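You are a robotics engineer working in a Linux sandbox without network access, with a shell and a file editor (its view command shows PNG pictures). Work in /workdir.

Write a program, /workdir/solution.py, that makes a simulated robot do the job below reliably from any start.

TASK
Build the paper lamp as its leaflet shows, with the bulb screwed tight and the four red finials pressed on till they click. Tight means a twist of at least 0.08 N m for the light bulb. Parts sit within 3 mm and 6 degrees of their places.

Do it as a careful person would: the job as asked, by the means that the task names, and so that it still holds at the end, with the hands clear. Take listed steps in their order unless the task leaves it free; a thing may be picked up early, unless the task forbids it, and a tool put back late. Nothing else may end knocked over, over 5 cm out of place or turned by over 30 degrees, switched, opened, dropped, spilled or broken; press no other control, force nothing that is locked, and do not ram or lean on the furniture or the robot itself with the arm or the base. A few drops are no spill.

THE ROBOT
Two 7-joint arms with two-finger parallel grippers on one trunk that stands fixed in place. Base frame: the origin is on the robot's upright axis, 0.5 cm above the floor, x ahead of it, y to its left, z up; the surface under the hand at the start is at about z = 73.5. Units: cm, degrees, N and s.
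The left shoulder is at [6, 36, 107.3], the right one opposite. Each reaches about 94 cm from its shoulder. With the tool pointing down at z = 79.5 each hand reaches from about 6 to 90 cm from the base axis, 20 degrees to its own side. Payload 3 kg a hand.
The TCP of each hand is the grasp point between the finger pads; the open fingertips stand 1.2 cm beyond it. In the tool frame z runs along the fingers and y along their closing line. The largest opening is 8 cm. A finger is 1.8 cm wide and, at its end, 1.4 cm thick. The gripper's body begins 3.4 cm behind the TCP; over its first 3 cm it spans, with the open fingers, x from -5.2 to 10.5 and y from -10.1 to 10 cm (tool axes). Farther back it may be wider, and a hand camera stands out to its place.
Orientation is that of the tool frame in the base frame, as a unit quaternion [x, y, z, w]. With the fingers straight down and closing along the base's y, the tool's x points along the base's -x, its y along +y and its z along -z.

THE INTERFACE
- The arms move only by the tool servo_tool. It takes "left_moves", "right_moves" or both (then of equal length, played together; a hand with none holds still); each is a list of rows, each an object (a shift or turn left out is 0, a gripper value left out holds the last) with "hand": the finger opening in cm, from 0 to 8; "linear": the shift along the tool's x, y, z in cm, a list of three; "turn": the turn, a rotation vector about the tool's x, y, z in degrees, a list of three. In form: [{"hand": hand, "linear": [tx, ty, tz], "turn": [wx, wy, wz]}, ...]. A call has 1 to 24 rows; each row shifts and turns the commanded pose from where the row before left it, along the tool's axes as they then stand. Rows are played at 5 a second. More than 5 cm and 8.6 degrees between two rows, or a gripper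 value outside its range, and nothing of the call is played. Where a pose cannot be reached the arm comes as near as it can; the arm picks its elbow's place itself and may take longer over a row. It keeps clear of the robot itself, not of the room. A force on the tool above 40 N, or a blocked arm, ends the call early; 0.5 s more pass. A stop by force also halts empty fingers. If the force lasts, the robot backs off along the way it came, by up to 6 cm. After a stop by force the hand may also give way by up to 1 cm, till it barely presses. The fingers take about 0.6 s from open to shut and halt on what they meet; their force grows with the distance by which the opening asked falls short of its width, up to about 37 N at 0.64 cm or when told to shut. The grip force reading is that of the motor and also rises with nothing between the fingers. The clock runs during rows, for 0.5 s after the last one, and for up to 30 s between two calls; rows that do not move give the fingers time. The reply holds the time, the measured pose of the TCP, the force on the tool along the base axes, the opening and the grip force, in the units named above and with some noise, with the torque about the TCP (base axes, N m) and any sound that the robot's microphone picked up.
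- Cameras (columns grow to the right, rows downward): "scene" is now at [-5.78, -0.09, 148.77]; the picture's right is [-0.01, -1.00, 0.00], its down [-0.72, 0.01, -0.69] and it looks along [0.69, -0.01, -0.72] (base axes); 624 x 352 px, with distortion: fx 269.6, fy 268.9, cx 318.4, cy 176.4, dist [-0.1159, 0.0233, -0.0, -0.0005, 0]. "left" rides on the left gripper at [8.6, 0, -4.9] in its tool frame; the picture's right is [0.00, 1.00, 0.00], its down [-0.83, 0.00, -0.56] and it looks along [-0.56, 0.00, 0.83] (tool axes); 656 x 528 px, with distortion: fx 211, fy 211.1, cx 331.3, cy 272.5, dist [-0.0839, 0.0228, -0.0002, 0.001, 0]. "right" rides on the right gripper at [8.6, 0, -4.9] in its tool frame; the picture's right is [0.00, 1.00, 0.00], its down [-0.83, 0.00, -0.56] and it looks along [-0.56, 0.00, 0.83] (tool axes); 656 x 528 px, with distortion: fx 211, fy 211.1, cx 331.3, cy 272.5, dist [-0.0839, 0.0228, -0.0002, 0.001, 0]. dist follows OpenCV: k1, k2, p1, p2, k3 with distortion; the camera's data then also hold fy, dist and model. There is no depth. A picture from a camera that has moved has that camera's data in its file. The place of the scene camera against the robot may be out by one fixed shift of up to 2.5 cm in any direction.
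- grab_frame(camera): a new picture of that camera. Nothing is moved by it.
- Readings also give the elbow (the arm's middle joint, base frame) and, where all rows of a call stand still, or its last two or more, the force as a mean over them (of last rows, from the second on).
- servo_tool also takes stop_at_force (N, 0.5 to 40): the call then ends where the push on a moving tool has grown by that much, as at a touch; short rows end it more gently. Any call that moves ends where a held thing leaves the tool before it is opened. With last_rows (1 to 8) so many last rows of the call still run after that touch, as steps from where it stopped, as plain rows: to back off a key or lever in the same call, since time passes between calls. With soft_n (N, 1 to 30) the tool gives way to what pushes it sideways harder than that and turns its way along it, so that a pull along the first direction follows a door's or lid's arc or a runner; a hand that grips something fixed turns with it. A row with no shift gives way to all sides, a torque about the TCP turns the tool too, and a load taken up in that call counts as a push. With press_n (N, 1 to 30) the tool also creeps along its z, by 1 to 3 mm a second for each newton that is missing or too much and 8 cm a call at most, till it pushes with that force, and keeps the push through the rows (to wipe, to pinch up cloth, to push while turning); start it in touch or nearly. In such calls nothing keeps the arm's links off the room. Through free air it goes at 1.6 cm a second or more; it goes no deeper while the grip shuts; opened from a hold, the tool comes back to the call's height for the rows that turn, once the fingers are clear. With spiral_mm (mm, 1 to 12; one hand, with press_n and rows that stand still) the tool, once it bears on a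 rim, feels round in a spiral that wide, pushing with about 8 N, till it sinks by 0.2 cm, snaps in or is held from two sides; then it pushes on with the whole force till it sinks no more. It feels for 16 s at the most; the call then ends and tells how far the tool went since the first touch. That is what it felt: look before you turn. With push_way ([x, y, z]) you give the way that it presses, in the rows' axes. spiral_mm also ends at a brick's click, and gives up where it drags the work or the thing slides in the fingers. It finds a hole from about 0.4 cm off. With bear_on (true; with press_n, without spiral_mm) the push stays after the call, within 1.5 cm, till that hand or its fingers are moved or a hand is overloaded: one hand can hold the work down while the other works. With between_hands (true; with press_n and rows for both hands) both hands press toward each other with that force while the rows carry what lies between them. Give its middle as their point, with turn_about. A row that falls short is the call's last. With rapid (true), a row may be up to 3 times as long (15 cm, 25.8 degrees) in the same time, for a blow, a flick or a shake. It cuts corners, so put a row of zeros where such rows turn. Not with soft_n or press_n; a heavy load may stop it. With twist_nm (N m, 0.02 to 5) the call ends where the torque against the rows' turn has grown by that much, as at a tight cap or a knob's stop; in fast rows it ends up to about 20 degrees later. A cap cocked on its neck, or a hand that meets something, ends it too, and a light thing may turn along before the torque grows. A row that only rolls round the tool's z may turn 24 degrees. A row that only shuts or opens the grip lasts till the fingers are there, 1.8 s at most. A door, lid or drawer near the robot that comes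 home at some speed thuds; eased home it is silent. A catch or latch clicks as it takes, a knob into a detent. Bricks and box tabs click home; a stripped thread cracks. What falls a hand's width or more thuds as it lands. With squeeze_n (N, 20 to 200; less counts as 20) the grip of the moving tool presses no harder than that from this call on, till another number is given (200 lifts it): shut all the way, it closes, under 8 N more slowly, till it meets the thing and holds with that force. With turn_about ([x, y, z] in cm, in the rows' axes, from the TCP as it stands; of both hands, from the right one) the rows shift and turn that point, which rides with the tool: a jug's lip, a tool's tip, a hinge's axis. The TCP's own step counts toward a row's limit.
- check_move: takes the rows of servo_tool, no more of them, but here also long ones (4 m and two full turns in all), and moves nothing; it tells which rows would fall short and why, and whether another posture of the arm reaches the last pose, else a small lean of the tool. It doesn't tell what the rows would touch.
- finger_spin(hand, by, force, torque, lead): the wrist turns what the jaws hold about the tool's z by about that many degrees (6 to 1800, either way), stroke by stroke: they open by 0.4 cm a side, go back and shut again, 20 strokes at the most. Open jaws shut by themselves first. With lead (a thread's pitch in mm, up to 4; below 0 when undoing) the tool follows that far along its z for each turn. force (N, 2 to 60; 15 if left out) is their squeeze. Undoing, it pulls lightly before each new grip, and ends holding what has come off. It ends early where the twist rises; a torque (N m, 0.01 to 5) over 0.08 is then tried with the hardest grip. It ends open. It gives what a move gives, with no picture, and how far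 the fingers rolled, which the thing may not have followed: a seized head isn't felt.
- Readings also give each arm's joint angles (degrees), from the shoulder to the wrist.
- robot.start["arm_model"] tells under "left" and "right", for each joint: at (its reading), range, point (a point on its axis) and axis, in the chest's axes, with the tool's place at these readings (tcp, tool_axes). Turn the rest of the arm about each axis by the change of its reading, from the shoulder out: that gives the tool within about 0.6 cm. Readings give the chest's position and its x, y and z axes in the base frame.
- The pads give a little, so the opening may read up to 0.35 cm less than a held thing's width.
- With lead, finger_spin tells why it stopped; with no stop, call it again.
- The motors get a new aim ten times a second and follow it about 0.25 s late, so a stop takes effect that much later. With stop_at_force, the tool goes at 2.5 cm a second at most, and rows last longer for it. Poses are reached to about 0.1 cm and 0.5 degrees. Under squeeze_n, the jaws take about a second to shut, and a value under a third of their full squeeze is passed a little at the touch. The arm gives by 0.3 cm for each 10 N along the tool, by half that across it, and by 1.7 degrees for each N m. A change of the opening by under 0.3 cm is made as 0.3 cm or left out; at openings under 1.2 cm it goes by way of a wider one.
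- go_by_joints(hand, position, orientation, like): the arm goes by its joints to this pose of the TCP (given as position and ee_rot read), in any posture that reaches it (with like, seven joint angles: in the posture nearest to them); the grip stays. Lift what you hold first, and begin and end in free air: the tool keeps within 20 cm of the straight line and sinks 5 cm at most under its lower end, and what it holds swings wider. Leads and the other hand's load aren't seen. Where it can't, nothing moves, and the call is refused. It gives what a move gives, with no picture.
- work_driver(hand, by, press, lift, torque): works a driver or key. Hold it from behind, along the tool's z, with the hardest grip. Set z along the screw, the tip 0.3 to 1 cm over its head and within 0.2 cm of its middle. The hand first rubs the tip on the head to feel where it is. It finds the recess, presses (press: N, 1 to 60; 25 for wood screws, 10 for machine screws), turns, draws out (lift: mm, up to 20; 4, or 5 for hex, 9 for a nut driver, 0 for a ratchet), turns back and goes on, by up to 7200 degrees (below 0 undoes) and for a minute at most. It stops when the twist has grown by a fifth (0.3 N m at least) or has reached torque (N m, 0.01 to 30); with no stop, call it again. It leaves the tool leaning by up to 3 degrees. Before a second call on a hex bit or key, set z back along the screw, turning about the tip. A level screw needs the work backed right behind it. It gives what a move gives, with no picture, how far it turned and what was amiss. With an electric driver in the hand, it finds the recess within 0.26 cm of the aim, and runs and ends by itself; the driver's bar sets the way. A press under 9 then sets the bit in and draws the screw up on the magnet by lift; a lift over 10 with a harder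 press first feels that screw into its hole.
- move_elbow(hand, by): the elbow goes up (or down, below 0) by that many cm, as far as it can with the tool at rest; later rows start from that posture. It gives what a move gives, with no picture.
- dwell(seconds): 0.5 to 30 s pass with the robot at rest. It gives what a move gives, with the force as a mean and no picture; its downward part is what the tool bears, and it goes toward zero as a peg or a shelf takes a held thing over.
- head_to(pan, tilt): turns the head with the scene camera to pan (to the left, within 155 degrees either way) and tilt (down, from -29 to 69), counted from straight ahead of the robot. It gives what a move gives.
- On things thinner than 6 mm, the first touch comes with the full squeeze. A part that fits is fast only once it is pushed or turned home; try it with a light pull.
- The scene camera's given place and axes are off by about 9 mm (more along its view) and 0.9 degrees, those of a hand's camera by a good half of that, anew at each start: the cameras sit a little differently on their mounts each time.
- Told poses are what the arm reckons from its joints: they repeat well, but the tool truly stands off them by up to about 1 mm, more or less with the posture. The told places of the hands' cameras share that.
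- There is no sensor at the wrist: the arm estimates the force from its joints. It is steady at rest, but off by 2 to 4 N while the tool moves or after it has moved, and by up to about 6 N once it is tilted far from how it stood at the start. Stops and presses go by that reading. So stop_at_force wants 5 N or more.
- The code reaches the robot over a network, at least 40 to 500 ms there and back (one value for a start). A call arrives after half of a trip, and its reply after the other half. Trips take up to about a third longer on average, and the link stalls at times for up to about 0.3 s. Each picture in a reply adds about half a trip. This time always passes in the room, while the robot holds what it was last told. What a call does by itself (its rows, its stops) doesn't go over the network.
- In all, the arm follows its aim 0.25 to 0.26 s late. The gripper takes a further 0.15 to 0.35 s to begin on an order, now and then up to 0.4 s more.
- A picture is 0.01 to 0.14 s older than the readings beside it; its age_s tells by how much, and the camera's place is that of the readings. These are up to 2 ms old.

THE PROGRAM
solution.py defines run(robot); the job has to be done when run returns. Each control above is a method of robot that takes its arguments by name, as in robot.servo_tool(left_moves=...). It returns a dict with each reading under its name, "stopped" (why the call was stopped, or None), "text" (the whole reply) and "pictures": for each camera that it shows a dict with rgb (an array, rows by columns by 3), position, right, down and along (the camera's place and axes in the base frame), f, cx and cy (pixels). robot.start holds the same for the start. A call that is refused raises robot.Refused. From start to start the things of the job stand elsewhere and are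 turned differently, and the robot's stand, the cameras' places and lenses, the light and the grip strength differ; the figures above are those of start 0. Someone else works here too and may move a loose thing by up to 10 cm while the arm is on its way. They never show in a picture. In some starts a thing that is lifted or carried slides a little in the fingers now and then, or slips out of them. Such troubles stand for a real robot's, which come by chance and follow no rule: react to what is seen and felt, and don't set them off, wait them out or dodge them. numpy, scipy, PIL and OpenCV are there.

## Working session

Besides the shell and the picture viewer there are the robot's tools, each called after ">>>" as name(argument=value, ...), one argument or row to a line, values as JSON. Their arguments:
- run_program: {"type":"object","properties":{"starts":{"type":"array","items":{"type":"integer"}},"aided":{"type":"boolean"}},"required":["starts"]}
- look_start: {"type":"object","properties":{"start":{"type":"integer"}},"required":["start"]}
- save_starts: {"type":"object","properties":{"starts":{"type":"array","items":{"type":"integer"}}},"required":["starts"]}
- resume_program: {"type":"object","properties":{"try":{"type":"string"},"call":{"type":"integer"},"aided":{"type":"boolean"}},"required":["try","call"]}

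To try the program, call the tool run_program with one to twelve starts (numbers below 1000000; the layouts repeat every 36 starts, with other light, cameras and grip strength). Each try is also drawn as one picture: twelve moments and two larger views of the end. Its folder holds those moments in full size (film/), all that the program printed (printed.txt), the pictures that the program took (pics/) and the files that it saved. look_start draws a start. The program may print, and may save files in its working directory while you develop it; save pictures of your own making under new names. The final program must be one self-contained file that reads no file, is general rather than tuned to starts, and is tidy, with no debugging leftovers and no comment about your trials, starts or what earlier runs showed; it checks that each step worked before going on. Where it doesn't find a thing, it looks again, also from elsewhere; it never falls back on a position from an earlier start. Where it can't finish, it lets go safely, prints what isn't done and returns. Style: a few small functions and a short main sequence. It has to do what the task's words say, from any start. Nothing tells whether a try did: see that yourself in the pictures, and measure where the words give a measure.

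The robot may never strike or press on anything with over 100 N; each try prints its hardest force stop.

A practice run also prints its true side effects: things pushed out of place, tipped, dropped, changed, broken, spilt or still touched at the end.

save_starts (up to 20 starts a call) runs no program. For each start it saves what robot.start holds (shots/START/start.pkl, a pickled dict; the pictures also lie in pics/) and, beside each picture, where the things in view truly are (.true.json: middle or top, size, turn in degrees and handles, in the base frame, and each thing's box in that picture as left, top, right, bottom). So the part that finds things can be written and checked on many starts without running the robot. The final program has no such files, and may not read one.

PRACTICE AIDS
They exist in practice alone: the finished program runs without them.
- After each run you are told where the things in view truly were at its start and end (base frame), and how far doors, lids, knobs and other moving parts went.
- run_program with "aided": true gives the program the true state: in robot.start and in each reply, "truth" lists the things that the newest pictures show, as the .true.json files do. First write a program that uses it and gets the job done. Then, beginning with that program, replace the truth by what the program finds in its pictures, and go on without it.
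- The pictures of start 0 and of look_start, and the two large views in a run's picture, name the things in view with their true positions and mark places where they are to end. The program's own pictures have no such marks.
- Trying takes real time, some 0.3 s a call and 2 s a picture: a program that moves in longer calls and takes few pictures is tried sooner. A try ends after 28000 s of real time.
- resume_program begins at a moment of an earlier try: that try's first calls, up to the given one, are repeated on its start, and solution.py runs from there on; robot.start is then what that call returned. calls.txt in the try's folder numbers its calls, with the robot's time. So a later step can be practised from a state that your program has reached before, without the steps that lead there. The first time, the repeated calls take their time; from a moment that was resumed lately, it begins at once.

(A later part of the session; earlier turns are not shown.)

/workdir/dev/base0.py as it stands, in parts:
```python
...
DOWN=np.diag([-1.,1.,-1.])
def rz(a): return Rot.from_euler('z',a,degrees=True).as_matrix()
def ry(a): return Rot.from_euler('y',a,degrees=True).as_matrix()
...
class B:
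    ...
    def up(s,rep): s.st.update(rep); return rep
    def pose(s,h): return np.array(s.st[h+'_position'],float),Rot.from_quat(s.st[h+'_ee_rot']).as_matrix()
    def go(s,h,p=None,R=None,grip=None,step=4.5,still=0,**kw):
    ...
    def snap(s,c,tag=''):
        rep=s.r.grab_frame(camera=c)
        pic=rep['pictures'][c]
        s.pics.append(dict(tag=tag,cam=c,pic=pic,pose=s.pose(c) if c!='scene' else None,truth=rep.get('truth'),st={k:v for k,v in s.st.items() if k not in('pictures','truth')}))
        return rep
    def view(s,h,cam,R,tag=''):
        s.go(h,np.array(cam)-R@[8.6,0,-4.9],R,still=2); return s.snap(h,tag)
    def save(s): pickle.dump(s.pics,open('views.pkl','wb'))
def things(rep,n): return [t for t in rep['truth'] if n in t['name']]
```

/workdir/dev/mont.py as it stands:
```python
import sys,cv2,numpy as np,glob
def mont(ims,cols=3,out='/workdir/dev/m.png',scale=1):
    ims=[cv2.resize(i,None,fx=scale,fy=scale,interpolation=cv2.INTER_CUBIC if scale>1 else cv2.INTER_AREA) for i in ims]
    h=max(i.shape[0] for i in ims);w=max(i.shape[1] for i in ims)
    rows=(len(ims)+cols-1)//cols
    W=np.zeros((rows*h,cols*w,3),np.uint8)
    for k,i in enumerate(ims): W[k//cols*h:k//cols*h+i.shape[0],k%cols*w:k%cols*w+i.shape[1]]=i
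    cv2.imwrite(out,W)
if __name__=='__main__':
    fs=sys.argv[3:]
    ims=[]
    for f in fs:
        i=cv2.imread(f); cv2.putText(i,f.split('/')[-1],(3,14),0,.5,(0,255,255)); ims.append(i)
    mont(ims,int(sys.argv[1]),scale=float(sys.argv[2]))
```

View /workdir/dev/m.png

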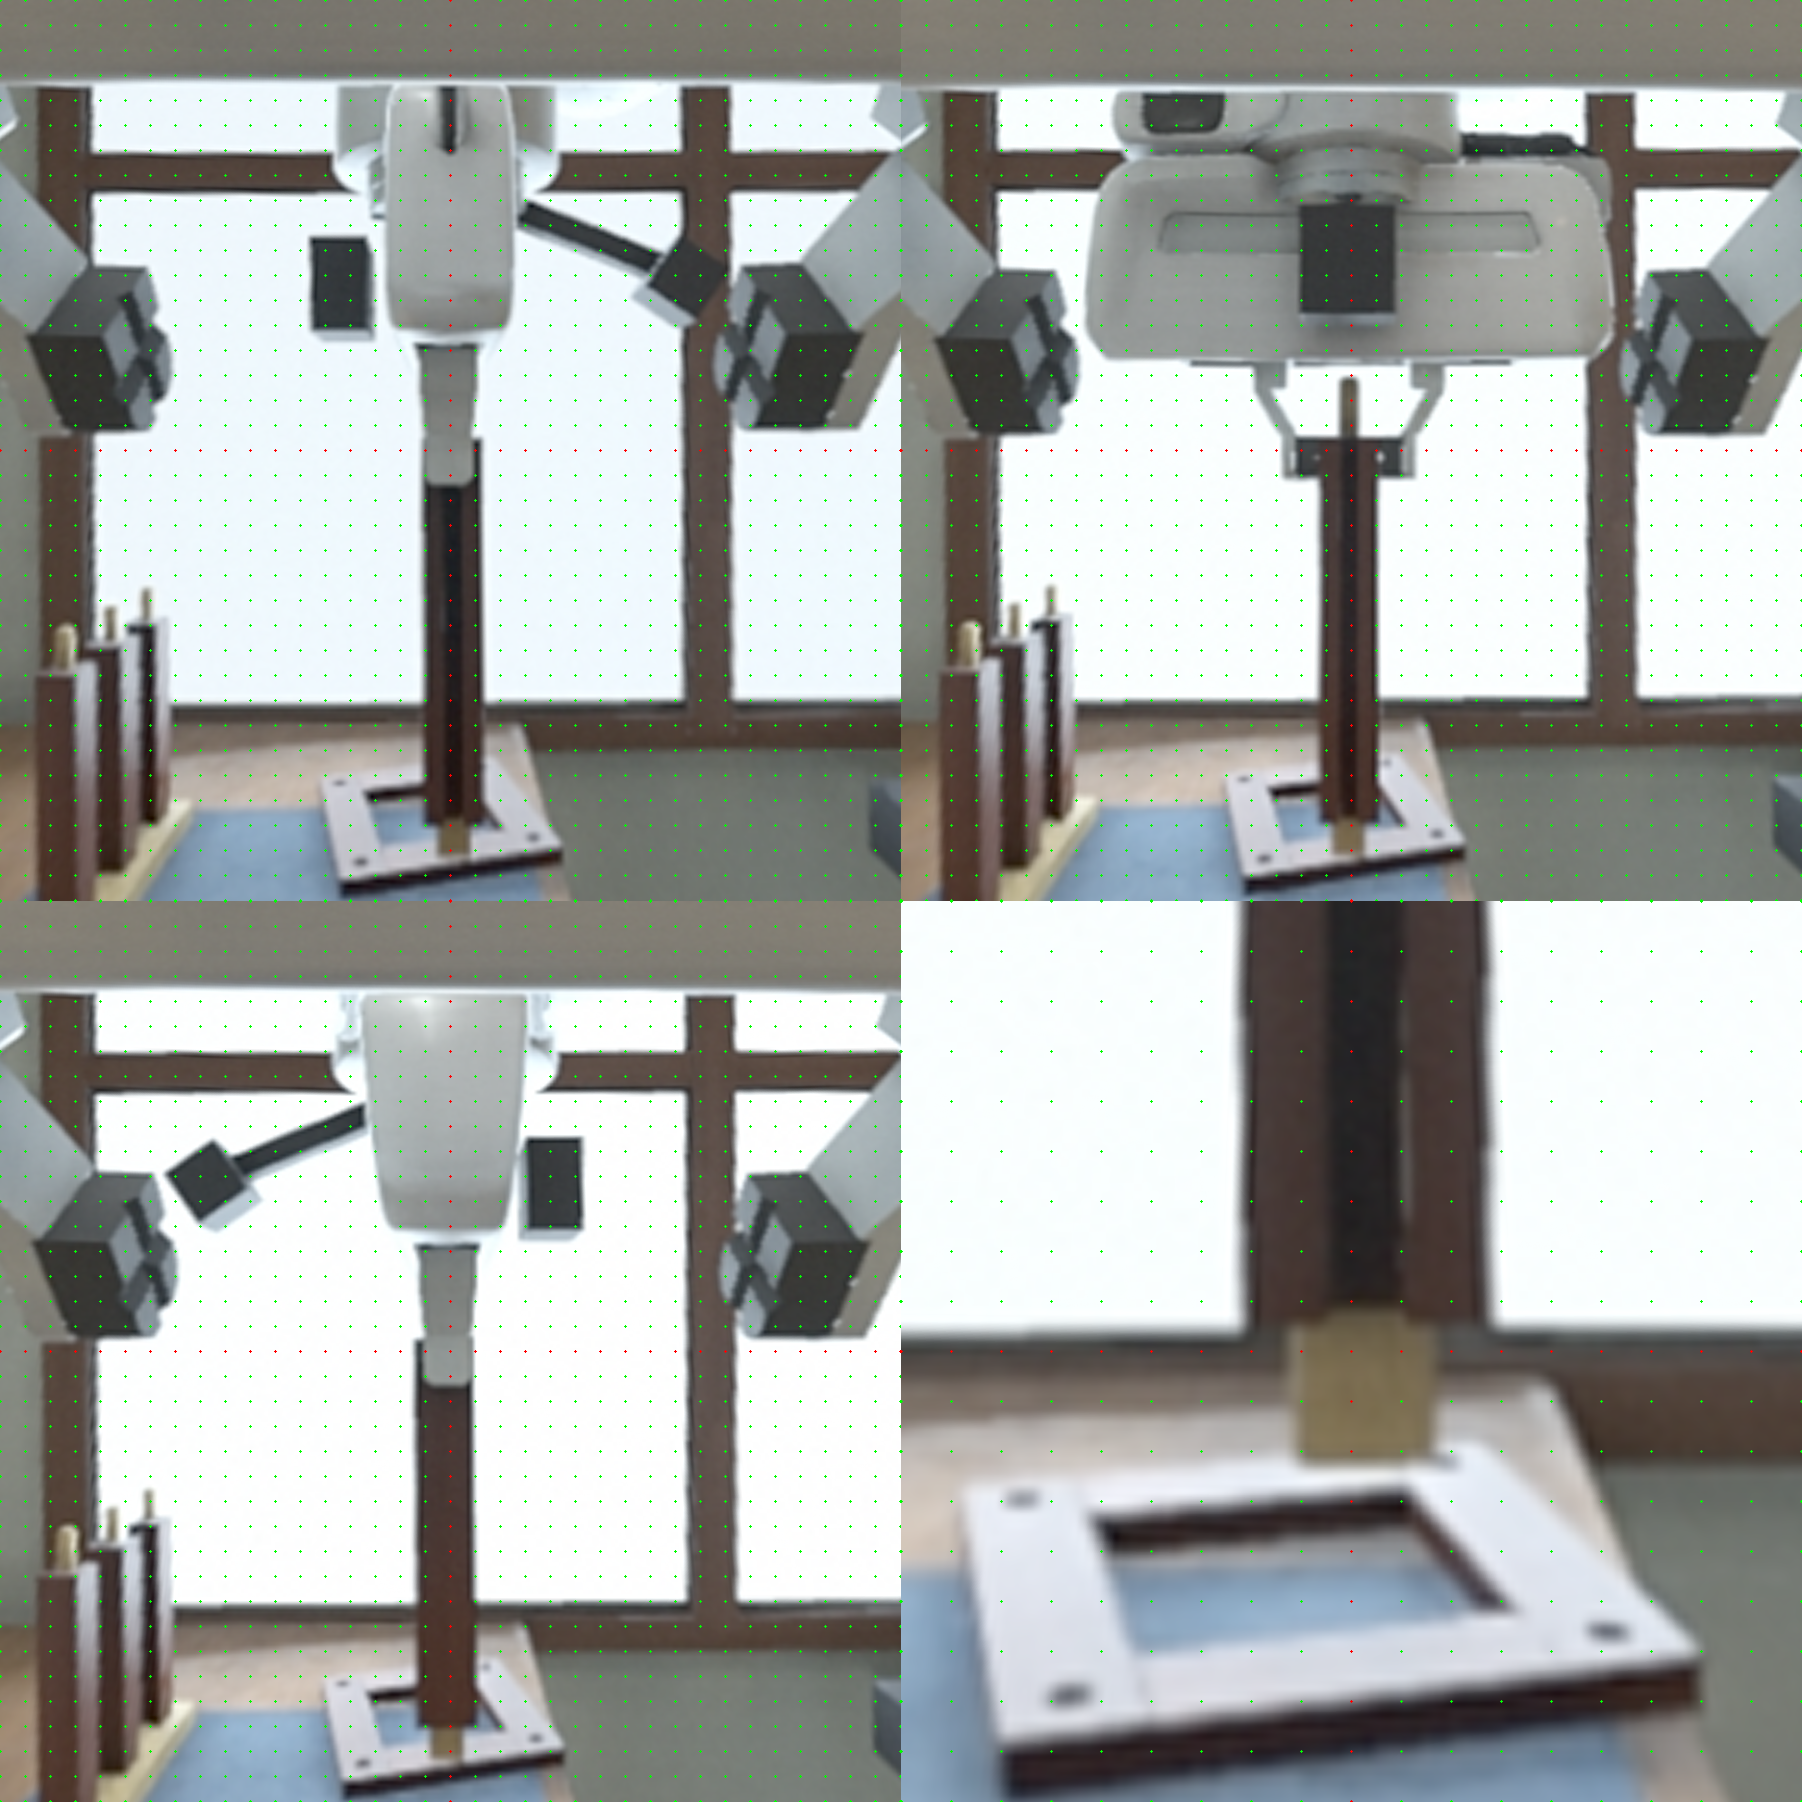

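```bash
cd /workdir && cat >> dev/base0.py <<'E'
def short(r): print('   >>',' | '.join(l for l in r['text'].split('\n') if not any(k in l for k in('elbow','joint','chest','head','ee_rot'))))
def fine(b,h,p,R,n=2):
    for i in range(n): b.go(h,p,R,still=2)
def tell(b,h,n,tag=''): print([(t['centre'],t['yaw'],t['tilt'],t['foot_top_z']) for t in things(b.snap(h,tag),n)])
E
cat dev/base0.py > solution.py; cat >> solution.py <<'E'
def run(robot):
    b=B(robot)
    P=np.array([69.74,3.59,75.7])
    b.go('right',[50,-30,105],DOWN)
    h='left'
    ax=-101.5   # heading of the cap
    d=rz(ax)@[1,0,0]
    C=np.array([54.4,4.8,0])-1.4*d+[0,0,75.7+1.85]
    for y in(0,-60,-120): b.go(h,C+[0,0,7],rz(y)@DOWN,still=2);tell(b,h,'bulb','bulb')
    b.go(h,C+[0,0,10],rz(0)@DOWN)
    R=rz(ax+180)@ry(30)@DOWN
    b.go(h,C+[0,0,10],R,grip=6)
    fine(b,h,C+[0,0,3],R);tell(b,h,'bulb','bulb')
    b.go(h,C,R,step=.5,stop_at_force=8);tell(b,h,'bulb','bulb')
    short(b.go(h,grip=0,still=3,squeeze_n=20));tell(b,h,'bulb','held')
    b.go(h,C+[0,0,12],R);tell(b,h,'bulb','held')
    b.go(h,C+[0,0,15],rz(-20)@DOWN)
    R=rz(-20)@ry(-46.5)@DOWN
    b.go(h,P+[-8,0,17],R)
    b.view('right',[60,-22,100],rz(70)@DOWN,'side')
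    b.go(h,P+[0,0,12],R,still=2);tell(b,h,'bulb','held');b.snap('right','side')
    fine(b,h,P+[0,0,10.6],R,3)
    short(b.go(h,P+[0,0,8],R,step=.15,stop_at_force=5));tell(b,h,'bulb','held');b.snap('right','side')
    short(b.go(h,grip=6,still=3));tell(b,h,'bulb','free');b.snap('right','side')
    b.go(h,P+[0,0,14],R)
    b.go('right',[50,-30,105],DOWN)
    b.go(h,P+[0,0,18],rz(0)@DOWN);tell(b,h,'bulb','free')
    b.save()
E
```

```text
(no output)
```

>>> run_program(
  starts=[1],
  aided=true,
)

```text
start 1: the program ran to its end; ended at 57 s after 38 calls; force stops 0; side effects: none; picture: runs/006_start1/film.png
truly, at the start (base frame, cm): lamp plinth middle [69.8, 3.6, 78.3], turned -90.0 degrees; grooved post middle [77.4, 36.5, 85.2], turned -90.0 degrees; grooved post middle [77.4, 30.3, 85.2], turned 0.0 degrees; grooved post middle [77.4, 24.1, 85.2], turned 0.0 degrees; grooved post middle [77.3, 17.9, 85.2], turned -90.0 degrees; paper panel middle [71.7, -13.2, 83.2], turned 180.0 degrees; paper panel middle [71.7, -18.8, 83.2], turned 180.0 degrees; paper panel middle [71.6, -24.4, 83.2], turned 180.0 degrees; paper panel middle [71.6, -30.0, 83.2], turned 180.0 degrees; top frame middle [56.4, 38.4, 76.4], turned -104.0 degrees; light bulb middle [54.4, 4.8, 77.2], turned -100.0 degrees; red finial middle [65.4, -33.1, 76.9], turned -62.0 degrees; red finial middle [52.3, -1.1, 76.9], turned -148.0 degrees; red finial middle [58.5, -17.1, 76.9], turned -54.0 degrees; red finial middle [80.2, -26.4, 76.9], turned 44.0 degrees; blue work board middle [65.8, 3.6, 76.0], turned -90.0 degrees
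truly, at the end (base frame, cm): lamp plinth middle [69.8, 3.6, 78.3], turned -90.0 degrees; grooved post middle [77.4, 36.5, 85.2], turned -90.0 degrees; grooved post middle [77.4, 30.3, 85.2], turned 0.0 degrees; grooved post middle [77.4, 24.1, 85.2], turned 0.0 degrees; grooved post middle [77.3, 17.9, 85.2], turned -90.0 degrees; paper panel middle [71.7, -13.2, 83.2], turned 180.0 degrees; paper panel middle [71.7, -18.8, 83.2], turned 180.0 degrees; paper panel middle [71.6, -24.4, 83.2], turned 180.0 degrees; paper panel middle [71.6, -30.0, 83.2], turned 180.0 degrees; top frame middle [56.4, 38.4, 76.4], turned -104.0 degrees; light bulb middle [69.8, 3.6, 83.5], turned 162.0 degrees; red finial middle [65.4, -33.1, 76.9], turned -62.0 degrees; red finial middle [52.3, -1.1, 76.9], turned -148.0 degrees; red finial middle [58.5, -17.1, 76.9], turned -54.0 degrees; red finial middle [80.2, -26.4, 76.9], turned 44.0 degrees; blue work board middle [65.8, 3.6, 76.0], turned -90.0 degrees
15 -0.22] F [-0.8, 0.1, -1.5] w 3.58 None t 33.8 []
go right [ 62.94 -13.92  95.1 ] err [-0.01  0.04 -0.02] [-0.07  0.09  0.05] F [-1.3, -0.4, -3.4] w 7.99 None t 36.7 []
go left [69.74  3.59 87.7 ] err [-0.03  0.01 -0.07] [ 0.12 -0.04 -0.12] F [-1.3, -0.2, -0.9] w 3.58 None t 38.8 []
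[([69.8, 3.5, 86.3], 161.0, 1, [82.9, 89.6])]
go left [69.74  3.59 86.3 ] err [-0.01 -0.02  0.07] [ 0.12 -0.04 -0.12] F [-0.7, -0.7, -1.3] w 3.58 None t 40.8 []
go left [69.74  3.59 86.3 ] err [-0.01 -0.03 -0.03] [ 0.12 -0.04 -0.12] F [-0.8, -0.8, -1.5] w 3.58 None t 42.1 []
go left [69.74  3.59 86.3 ] err [0.   0.06 0.04] [-0.18 -0.09  0.26] F [-1.9, -0.4, -1.7] w 3.58 None t 43.5 []
go left [69.74  3.59 83.7 ] err [-0.01  0.03  1.22] [-0.15 -0.15  0.13] F [-0.2, -0.4, -0.1] w 3.58 stopped in row 12 (left hand): the force on the tool changed by as much as was asked; the commanded pose now lies on the row's line, as far along as the tool got t 46.7 []
   >> clock: 46.7 | left_position: [69.73, 3.62, 84.92] | left_contact_force: [-0.2, -0.4, -0.1] | left_wrist_torque: [0.07, -0.13, 0.3] | left_grip_width: 3.58 | left_grip_force: 17.1 | right_position: [62.93, -13.89, 95.09] | right_contact_force: [-0.7, 2.4, -1.5] | right_wrist_torque: [-0.16, -0.2, 0.09] | right_grip_width: 7.99 | right_grip_force: 0.1 | stopped in row 12 (left hand): the force on the tool changed by as much as was asked; the commanded pose now lies on the row's line, as far along as the tool got
[([69.8, 3.6, 83.5], 162.0, 0, [80.2, 86.9])]
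go left [69.73  3.62 84.92] err [-0.01 -0.02  0.04] [-0.07  0.27 -0.29] F [-1.5, 0.3, -1.0] w 5.98 None t 49.3 []
   >> clock: 49.3 | left_position: [69.72, 3.6, 84.96] | left_contact_force: [-1.5, 0.3, -1.0] | left_mean force: [-1.08, -0.17, -0.77] | left_wrist_torque: [0.02, -0.17, 0.02] | left_grip_width: 5.98 | left_grip_force: 0.0 | right_position: [62.93, -13.89, 95.09] | right_contact_force: [-1.4, 1.9, -1.4] | right_mean force: [-0.99, 2.18, -1.44] | right_wrist_torque: [-0.11, -0.24, 0.08] | right_grip_width: 7.99 | right_grip_force: 0.0
[([69.8, 3.6, 83.5], 162.0, 0, [80.2, 86.8])]
go left [69.74  3.59 89.7 ] err [ 0.03  0.07 -0.12] [-0.01  0.09 -0.07] F [-0.5, -0.3, -2.1] w 5.98 None t 51.1 []
go right [ 50. -30. 105.] err [-0.06  0.02  0.06] [-0.23  0.   -0.11] F [-0.8, 0.4, -2.0] w 7.99 None t 53.6 []
go left [69.74  3.59 93.7 ] err [ 0.05 -0.07 -0.02] [ 0.11  0.11 -0.23] F [0.0, -1.5, -0.3] w 5.98 None t 56.2 []
[([69.8, 3.6, 83.5], 162.0, 0, [80.2, 86.8])]
```

```bash
cd /workdir && head -22 runs/006_start1/printed.txt | cut -c1-330; python3 dev/mont.py 4 0.75 $(ls runs/006_start1/pics/*.png | tail -14 | head -12)
cat dev/base0.py > solution.py; cat >> solution.py <<'E'
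def run(robot):
    b=B(robot)
    P=np.array([69.74,3.59,75.7])
    h='left'
    fine(b,h,P+[0,0,9.2],DOWN)
    tell(b,h,'bulb')
    for i in range(3):
        short(b.up(robot.finger_spin(hand=h,by=720,force=15,torque=0.15,lead=2.8)))
        tell(b,h,'bulb');tell(b,h,'plinth')
    b.go(h,P+[0,0,18],rz(0)@DOWN,grip=6);tell(b,h,'bulb','free')
    b.save()
E
```

```text
go right [ 50. -30. 105.] err [-0.02  0.   -0.05] [ 0.11 -0.11 -0.11] F [-0.8, 0.4, -0.6] w 7.99 None t 1.5 []
go left [54.68  6.17 84.55] err [-0.08  0.04  0.02] [0.   0.11 0.  ] F [-0.1, -0.6, 0.1] w 7.99 None t 4.4 []
[([54.4, 4.8, 77.2], -100.0, 76, [74.6, 79.8])]
go left [54.68  6.17 84.55] err [0.06 0.05 0.03] [ 0.1  -0.06  0.25] F [0.3, -0.3, 0.0] w 7.99 None t 7.4 []
[([54.4, 4.8, 77.2], -100.0, 76, [74.6, 79.8])]
go left [54.68  6.17 84.55] err [-0.02 -0.04  0.02] [ 0.2   0.11 -0.16] F [0.2, -1.2, -0.2] w 7.99 None t 10.5 []
[([54.4, 4.8, 77.2], -100.0, 76, [74.6, 79.8])]
go left [54.68  6.17 87.55] err [-0.06 -0.02  0.05] [-0.46 -0.34  0.11] F [1.2, -1.4, 0.0] w 7.99 None t 14.8 []
go left [54.68  6.17 87.55] err [0.06 0.07 0.02] [0.38 0.28 0.15] F [-0.3, -0.6, -0.4] w 5.99 None t 17.7 []
go left [54.68  6.17 80.55] err [-0.05 -0.06  0.05] [-0.07 -0.05 -0.33] F [-1.0, -0.2, -1.1] w 5.99 None t 19.2 []
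go left [54.68  6.17 80.55] err [ 0.05 -0.04 -0.03] [-0.08 -0.08  0.18] F [-0.4, -0.3, -0.4] w 5.99 None t 20.6 []
[([54.4, 4.8, 77.2], -100.0, 76, [74.6, 79.8])]
go left [54.68  6.17 77.55] err [-0.02 -0.    0.01] [-0.02 -0.12 -0.24] F [0.0, -1.1, -1.3] w 5.99 None t 22.9 []
[([54.4, 4.8, 77.2], -100.0, 76, [74.6, 79.8])]
go left [54.66  6.17 77.56] err [-0.01  0.   -0.03] [ 0.02 -0.02 -0.07] F [-0.3, -1.0, -1.2] w 3.58 None t 25.8 []
   >> clock: 25.8 | left_position: [54.65, 6.17, 77.53] | left_contact_force: [-0.3, -1.0, -1.2] | left_mean force: [-0.36, -0.92, -1.25] | left_wrist_torque: [-0.02, 0.02, 0.18] | left_grip_width: 3.58 | left_grip_force: 17.4 | right_position: [49.95, -30.01, 104.94] | right_contact_force: [-2.2, 1.3, -1.4] | right_mean force: 
[([54.4, 4.8, 77.2], -97.0, 76, [74.6, 79.8])]
go left [54.68  6.17 89.55] err [ 0.01  0.03 -0.05] [-0.05  0.19 -0.06] F [1.7, -0.1, -2.1] w 3.58 None t 27.4 []
[([54.5, 4.8, 89.2], -96.0, 76, [86.6, 91.8])]
go left [54.68  6.17 92.55] err [0.02 0.01 0.05] [0.02 0.11 0.66] F [0.5, -1.0, 0.1] w 3.58 None t 31.1 []
go left [61.74  3.59 92.7 ] err [-0.04 -0.15  0.05] [-0.12 -0.15 -0.22] F [-0.8, 0.1, -1.5] w 3.58 None t 33.8 []
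go right [ 62.94 -13.92  95.1 ] err [-0.01  0.04 -0.02] [-0.07  0.09  0.05] F [-1.3, -0.4, -3.4] w 7.99 None t 36.7 []
```

View /workdir/dev/m.png

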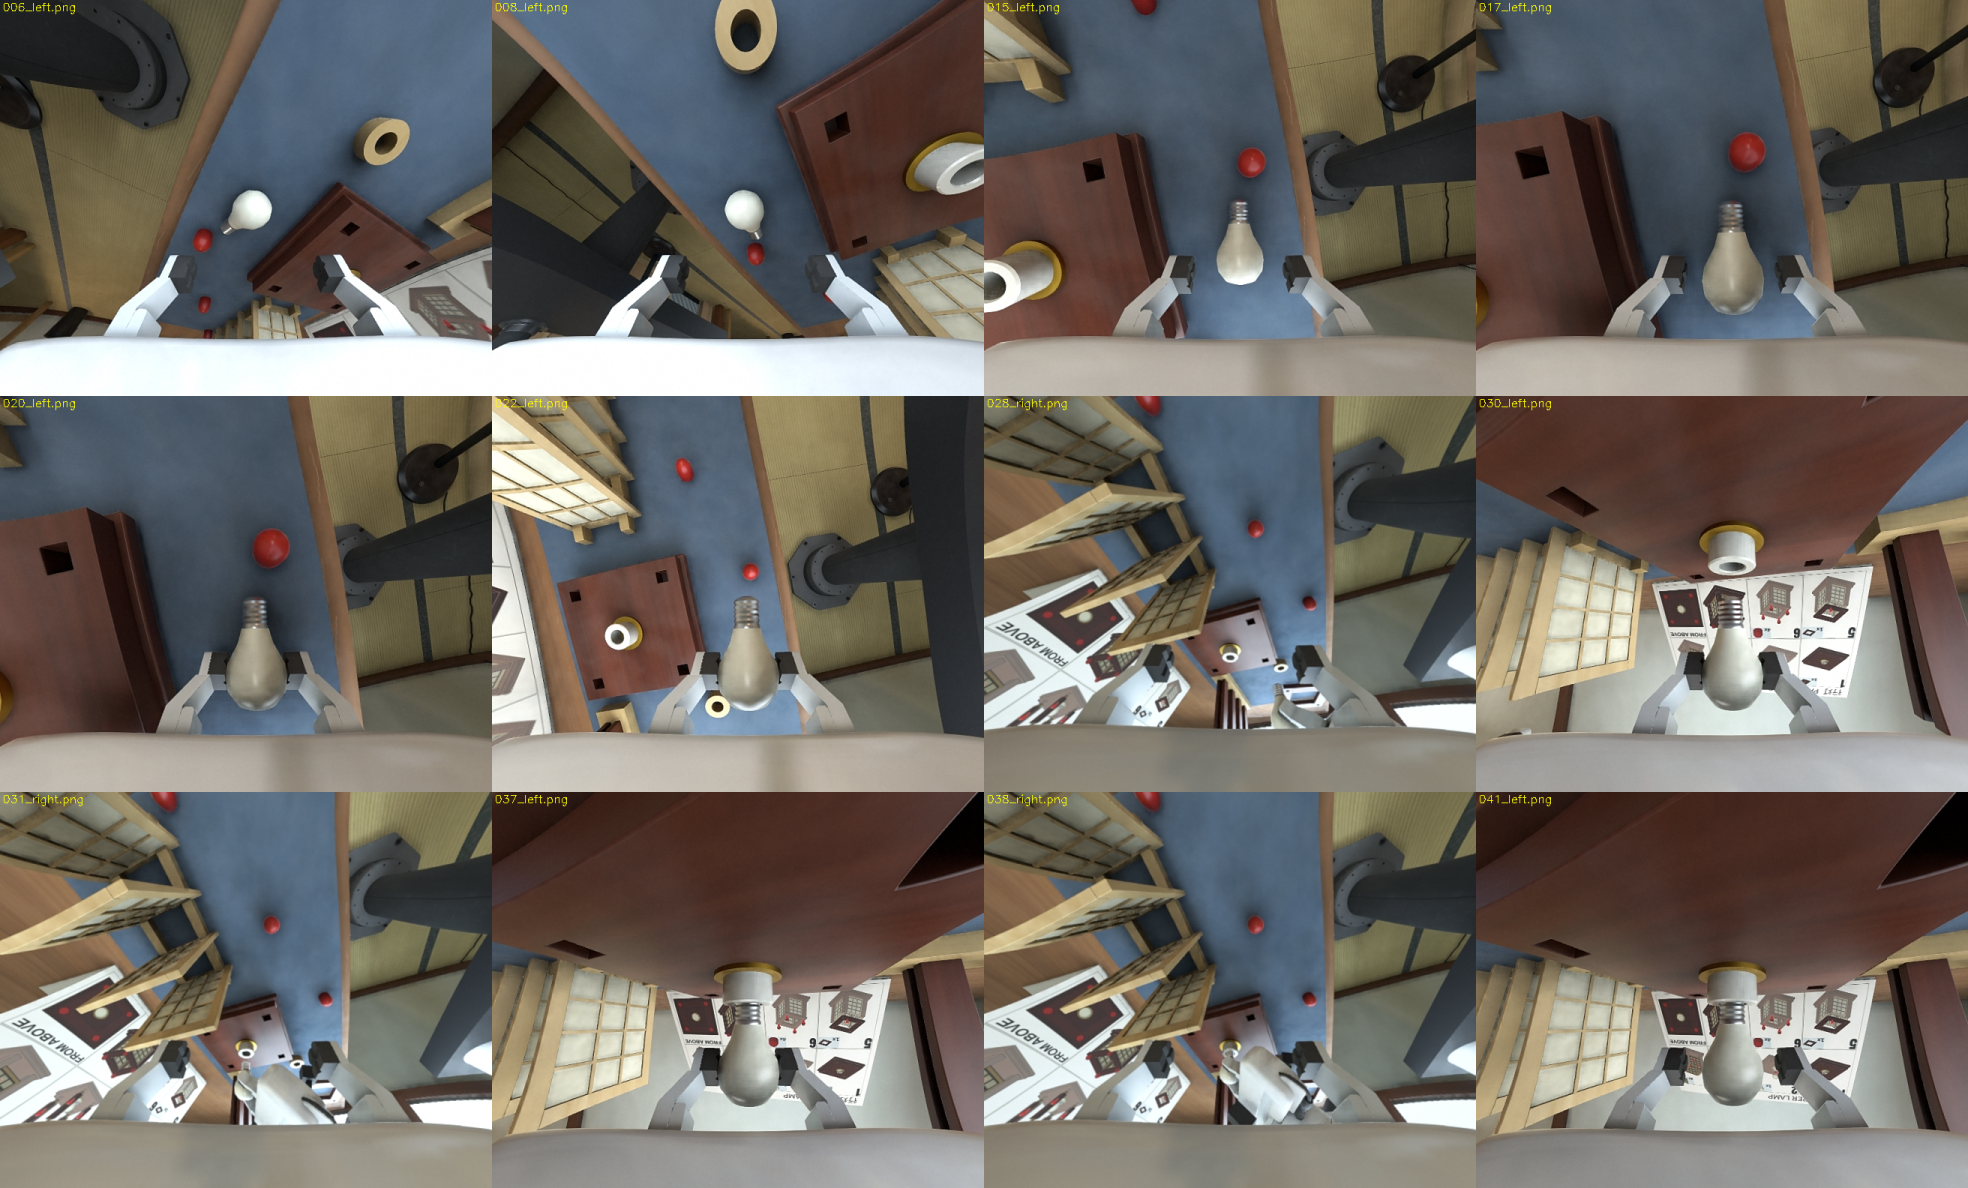

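>>> resume_program(
  try="006_start1",
  call=38,
  aided=true,
)

```text
start 1: the program ran to its end; ended at 162 s after 14 calls; force stops 0; side effects: none; picture: runs/007_start1/film.png
truly, at the start (base frame, cm): lamp plinth middle [69.8, 3.6, 78.3], turned -90.0 degrees; grooved post middle [77.4, 36.5, 85.2], turned -90.0 degrees; grooved post middle [77.4, 30.3, 85.2], turned 0.0 degrees; grooved post middle [77.4, 24.1, 85.2], turned 0.0 degrees; grooved post middle [77.3, 17.9, 85.2], turned -90.0 degrees; paper panel middle [71.7, -13.2, 83.2], turned 180.0 degrees; paper panel middle [71.7, -18.8, 83.2], turned 180.0 degrees; paper panel middle [71.6, -24.4, 83.2], turned 180.0 degrees; paper panel middle [71.6, -30.0, 83.2], turned 180.0 degrees; top frame middle [56.4, 38.4, 76.4], turned -104.0 degrees; light bulb middle [54.4, 4.8, 77.2], turned -100.0 degrees; red finial middle [65.4, -33.1, 76.9], turned -62.0 degrees; red finial middle [52.3, -1.1, 76.9], turned -148.0 degrees; red finial middle [58.5, -17.1, 76.9], turned -54.0 degrees; red finial middle [80.2, -26.4, 76.9], turned 44.0 degrees; blue work board middle [65.8, 3.6, 76.0], turned -90.0 degrees
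truly, at the end (base frame, cm): lamp plinth middle [69.8, 3.6, 78.3], turned -93.0 degrees; grooved post middle [77.4, 36.5, 85.2], turned -90.0 degrees; grooved post middle [77.4, 30.3, 85.2], turned 0.0 degrees; grooved post middle [77.4, 24.1, 85.2], turned 0.0 degrees; grooved post middle [77.3, 17.9, 85.2], turned -90.0 degrees; paper panel middle [71.7, -13.2, 83.2], turned 180.0 degrees; paper panel middle [71.7, -18.8, 83.2], turned 180.0 degrees; paper panel middle [71.6, -24.4, 83.2], turned 180.0 degrees; paper panel middle [71.6, -30.0, 83.2], turned 180.0 degrees; top frame middle [56.4, 38.4, 76.4], turned -104.0 degrees; light bulb middle [69.8, 3.6, 82.7], turned 161.0 degrees; red finial middle [65.4, -33.1, 76.9], turned -62.0 degrees; red finial middle [52.2, -1.1, 76.9], turned -148.0 degrees; red finial middle [58.5, -17.1, 76.9], turned -54.0 degrees; red finial middle [80.2, -26.4, 76.9], turned 44.0 degrees; blue work board middle [65.8, 3.6, 76.0], turned -90.0 degrees
go left [69.74  3.59 84.9 ] err [-0.02  0.02  0.01] [ 0.23 -0.11  0.34] F [1.1, -1.4, 0.0] w 5.98 None t 58.0 []
go left [69.74  3.59 84.9 ] err [ 0.03 -0.03  0.01] [-0.23  0.23 -0.11] F [0.5, -1.4, 0.3] w 5.98 None t 59.4 []
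[([69.8, 3.6, 83.5], 162.0, 0, [80.2, 86.8])]
   >> clock: 103.9 | left_position: [69.73, 3.59, 84.39] | left_contact_force: [-0.1, 0.4, 0.4] | left_mean force: [0.01, 0.19, 0.26] | left_wrist_torque: [-0.15, -0.13, 0.12] | left_grip_width: 5.38 | left_grip_force: 0.1 | right_position: [50.01, -29.97, 105.03] | right_contact_force: [-0.5, 0.4, -0.4] | right_mean force: [-0.44, 0.46, -0.42] | right_wrist_torque: [-0.07, -0.15, 0.27] | right_grip_width: 7.99 | right_grip_force: 0.1 | fingers rolled: 720.0 | strokes: 5
[([69.8, 3.6, 82.9], 162.0, 0, [79.6, 86.2])]
[([69.8, 3.6, 78.3], -90.0, 0, [75.7, 81.0])]
   >> clock: 142.7 | left_position: [69.73, 3.63, 84.01] | left_contact_force: [0.8, 0.1, 0.1] | left_mean force: [0.77, 0.16, 0.03] | left_wrist_torque: [-0.01, 0.0, 0.16] | left_grip_width: 5.33 | left_grip_force: 0.0 | right_position: [50.01, -29.97, 105.03] | right_contact_force: [-2.9, 0.9, -1.8] | right_mean force: [-2.91, 0.86, -1.81] | right_wrist_torque: [-0.11, -0.4, 0.2] | right_grip_width: 7.99 | right_grip_force: 0.0 | fingers rolled: 352.0 | strokes: 4 | stopped: the twist at the wrist rose to the torque asked for
[([69.8, 3.6, 82.7], 161.0, 0, [79.4, 86.0])]
[([69.8, 3.6, 78.3], -93.0, 0, [75.7, 81.0])]
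   >> clock: 156.7 | left_position: [69.73, 3.63, 84.03] | left_contact_force: [0.7, -1.5, -0.4] | left_mean force: [0.68, -1.52, -0.47] | left_wrist_torque: [0.11, -0.05, 0.05] | left_grip_width: 5.47 | left_grip_force: 0.0 | right_position: [50.01, -29.97, 105.03] | right_contact_force: [-1.8, 0.9, -1.7] | right_mean force: [-1.87, 0.92, -1.64] | right_wrist_torque: [-0.12, -0.29, 0.2] | right_grip_width: 7.99 | right_grip_force: 0.1 | fingers rolled: 2.0 | strokes: 2 | stopped: the twist at the wrist rose to the torque asked for
[([69.8, 3.6, 82.7], 161.0, 0, [79.4, 86.0])]
[([69.8, 3.6, 78.3], -93.0, 0, [75.7, 81.0])]
go left [69.74  3.59 93.7 ] err [-0.06 -0.05  0.05] [0.23 0.   0.34] F [0.5, -0.5, -0.8] w 5.98 None t 161.8 []
[([69.8, 3.6, 82.7], 161.0, 0, [79.4, 86.0])]
```

```bash
cd /workdir && cat dev/base0.py > solution.py; cat >> solution.py <<'E'
def run(robot):
    b=B(robot)
    P=np.array([69.74,3.59,75.7]); Y=rz(-.45)
    h='left'
    b.go(h,[70,3.6,103],DOWN)
    for k,(y,hole,y0,y1,off) in enumerate([(36.5,(1,1),0,-90,(.1,0)),(30.3,(1,-1),0,90,(0,.15)),(24.1,(-1,-1),0,0,(.2,0)),(17.9,(-1,1),0,0,(.2,.2))]):
        S=P+Y@[7.5,y-3.5,0]
        R=Y@rz(y0)@DOWN
        b.go(h,S+[0,0,23],R,grip=4.2)
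        b.go(h,S+[0,0,15.6],R,step=1.5);b.go(h,S+[0,0,15.6],R)
        b.go(h,grip=0,squeeze_n=200)
        b.go(h,S+[0,0,39],R)
        R=Y@rz(y1)@DOWN
        H=P+Y@[6.2*hole[0]+off[0],6.2*hole[1]+off[1],0]
        b.go(h,H+[-3,0,39],R)
        b.go(h,H+[0,0,30],R)
        fine(b,h,H+[0,0,19.2],R)
        short(b.go(h,H+[0,0,16.8],R,step=.15,stop_at_force=5))
        if b.pose(h)[0][2]>P[2]+17.8:
            short(b.up(robot.servo_tool(left_moves=[{}]*2,press_n=8,spiral_mm=4)))
        tell(b,h,'post','heldpost')
        b.go(h,grip=4.5)
        b.go(h,H+[0,0,25],R);tell(b,h,'post','posts');tell(b,h,'plinth')
    b.go(h,[55,35,105],DOWN)
    b.save()
E
```

```text
(no output)
```

>>> resume_program(
  try="006_start1",
  call=38,
  aided=true,
)

```text
start 1: the program ran to its end; ended at 173 s after 63 calls; force stops 1, the hardest at 40 N; side effects: none; picture: runs/008_start1/film.png
truly, at the start (base frame, cm): lamp plinth middle [69.8, 3.6, 78.3], turned -90.0 degrees; grooved post middle [77.4, 36.5, 85.2], turned -90.0 degrees; grooved post middle [77.4, 30.3, 85.2], turned 0.0 degrees; grooved post middle [77.4, 24.1, 85.2], turned 0.0 degrees; grooved post middle [77.3, 17.9, 85.2], turned -90.0 degrees; paper panel middle [71.7, -13.2, 83.2], turned 180.0 degrees; paper panel middle [71.7, -18.8, 83.2], turned 180.0 degrees; paper panel middle [71.6, -24.4, 83.2], turned 180.0 degrees; paper panel middle [71.6, -30.0, 83.2], turned 180.0 degrees; top frame middle [56.4, 38.4, 76.4], turned -104.0 degrees; light bulb middle [54.4, 4.8, 77.2], turned -100.0 degrees; red finial middle [65.4, -33.1, 76.9], turned -62.0 degrees; red finial middle [52.3, -1.1, 76.9], turned -148.0 degrees; red finial middle [58.5, -17.1, 76.9], turned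 -54.0 degrees; red finial middle [80.2, -26.4, 76.9], turned 44.0 degrees; blue work board middle [65.8, 3.6, 76.0], turned -90.0 degrees
truly, at the end (base frame, cm): lamp plinth middle [69.8, 3.6, 78.3], turned -90.0 degrees; grooved post middle [76.0, 9.8, 86.9], turned 180.0 degrees; grooved post middle [75.9, -2.7, 86.9], turned 90.0 degrees; grooved post middle [63.5, -3.1, 87.0], turned 0.0 degrees; grooved post middle [63.6, 4.0, 85.9], turned -87.0 degrees; paper panel middle [71.7, -13.2, 83.2], turned 180.0 degrees; paper panel middle [71.7, -18.8, 83.2], turned 180.0 degrees; paper panel middle [71.6, -24.4, 83.2], turned 180.0 degrees; paper panel middle [71.6, -30.0, 83.2], turned 180.0 degrees; top frame middle [56.4, 38.4, 76.4], turned -104.0 degrees; light bulb middle [69.8, 3.6, 83.5], turned 162.0 degrees; red finial middle [65.4, -33.1, 76.9], turned -62.0 degrees; red finial middle [52.3, -1.1, 76.9], turned -148.0 degrees; red finial middle [58.5, -17.1, 76.9], turned -54.0 degrees; red finial middle [80.2, -26.4, 76.9], turned 44.0 degrees; folded yellow t-shirt middle [66.6, -58.3, 77.9], turned -89.0 degrees
0.5, -1.1, 0.1] w 2.34 None t 142.3 []
go left [ 63.79  10.04 105.7 ] err [-0.19 -0.01  0.01] [-0.23  0.23  0.11] F [1.5, -0.7, -0.9] w 2.34 None t 144.4 []
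go left [63.79 10.04 94.9 ] err [ 0.21 -0.08  0.98] [-0.46 -0.46 -0.24] F [-0.6, -0.6, 15.9] w 2.36 None t 146.2 []
go left [63.79 10.04 94.9 ] err [ 0.1  -0.08  0.38] [ 0.23 -0.57  0.22] F [2.0, -0.5, 21.6] w 2.38 None t 147.5 []
go left [63.79 10.04 92.5 ] err [ 0.06 -0.01  2.75] [-0.12 -0.34  0.22] F [1.1, -0.3, 0.1] w 2.38 stopped in row 3 (left hand): the force on the tool changed by as much as was asked; the commanded pose now lies on the row's line, as far along as the tool got t 148.9 []
   >> clock: 148.9 | left_position: [63.85, 10.03, 95.25] | left_contact_force: [1.1, -0.3, 0.1] | left_wrist_torque: [-0.04, -0.14, 0.09] | left_grip_width: 2.38 | left_grip_force: 30.3 | right_position: [50.01, -29.96, 105.06] | right_contact_force: [-1.4, 1.7, 0.4] | right_wrist_torque: [-0.13, -0.24, 0.04] | right_grip_width: 7.99 | right_grip_force: 0.0 | stops so far: 1, the hardest at 40 N | stopped in row 3 (left hand): the force on the tool changed by as much as was asked; the commanded pose now lies on the row's line, as far along as the tool got
   >> clock: 166.2 | left_position: [63.76, 10.09, 95.08] | left_contact_force: [1.5, 0.1, 6.7] | left_mean force: [0.43, -0.35, 7.49] | left_wrist_torque: [0.16, 0.07, 0.1] | left_grip_width: 2.38 | left_grip_force: 29.3 | right_position: [50.0, -29.96, 105.06] | right_contact_force: [-1.3, 1.2, -1.4] | right_mean force: [-1.57, 1.57, -0.65] | right_wrist_torque: [-0.06, -0.25, 0.02] | right_grip_width: 7.99 | right_grip_force: 0.2 | the left tool went since the first touch: [0.04, 0.01, -0.17] | stops so far: 1, the hardest at 40 N
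[([76.0, 9.8, 86.9], 180.0, 0, [77.5, 96.4]), ([75.9, -2.7, 86.9], 90.0, 0, [77.5, 96.4]), ([63.6, -2.6, 86.9], 0.0, 0, [77.5, 96.4]), ([63.6, 10.1, 88.4], -90.0, 1, [79.0, 97.9])]
go left [63.76 10.09 95.08] err [0.01 0.02 0.  ] [0. 0. 0.] F [1.3, -0.1, 0.0] w 4.46 None t 168.3 []
go left [ 63.79  10.04 100.7 ] err [-0.08 -0.06 -0.47] [ 0.11 -0.    0.11] F [1.6, -0.5, 0.4] w 4.46 None t 169.5 []
[([76.0, 9.8, 86.9], 180.0, 0, [77.5, 96.4]), ([75.9, -2.7, 86.9], 90.0, 0, [77.5, 96.4]), ([63.5, -3.1, 87.0], 0.0, 3, [77.5, 96.5]), ([63.6, 4.0, 85.9], -87.0, 41, [77.9, 93.8])]
[([69.8, 3.6, 78.3], -90.0, 0, [75.7, 81.0])]
go left [ 55.  35. 105.] err [ 0.14 -0.05 -0.13] [ 0.11  0.11 -0.34] F [-0.4, -0.3, 0.5] w 4.46 None t 172.8 []
```

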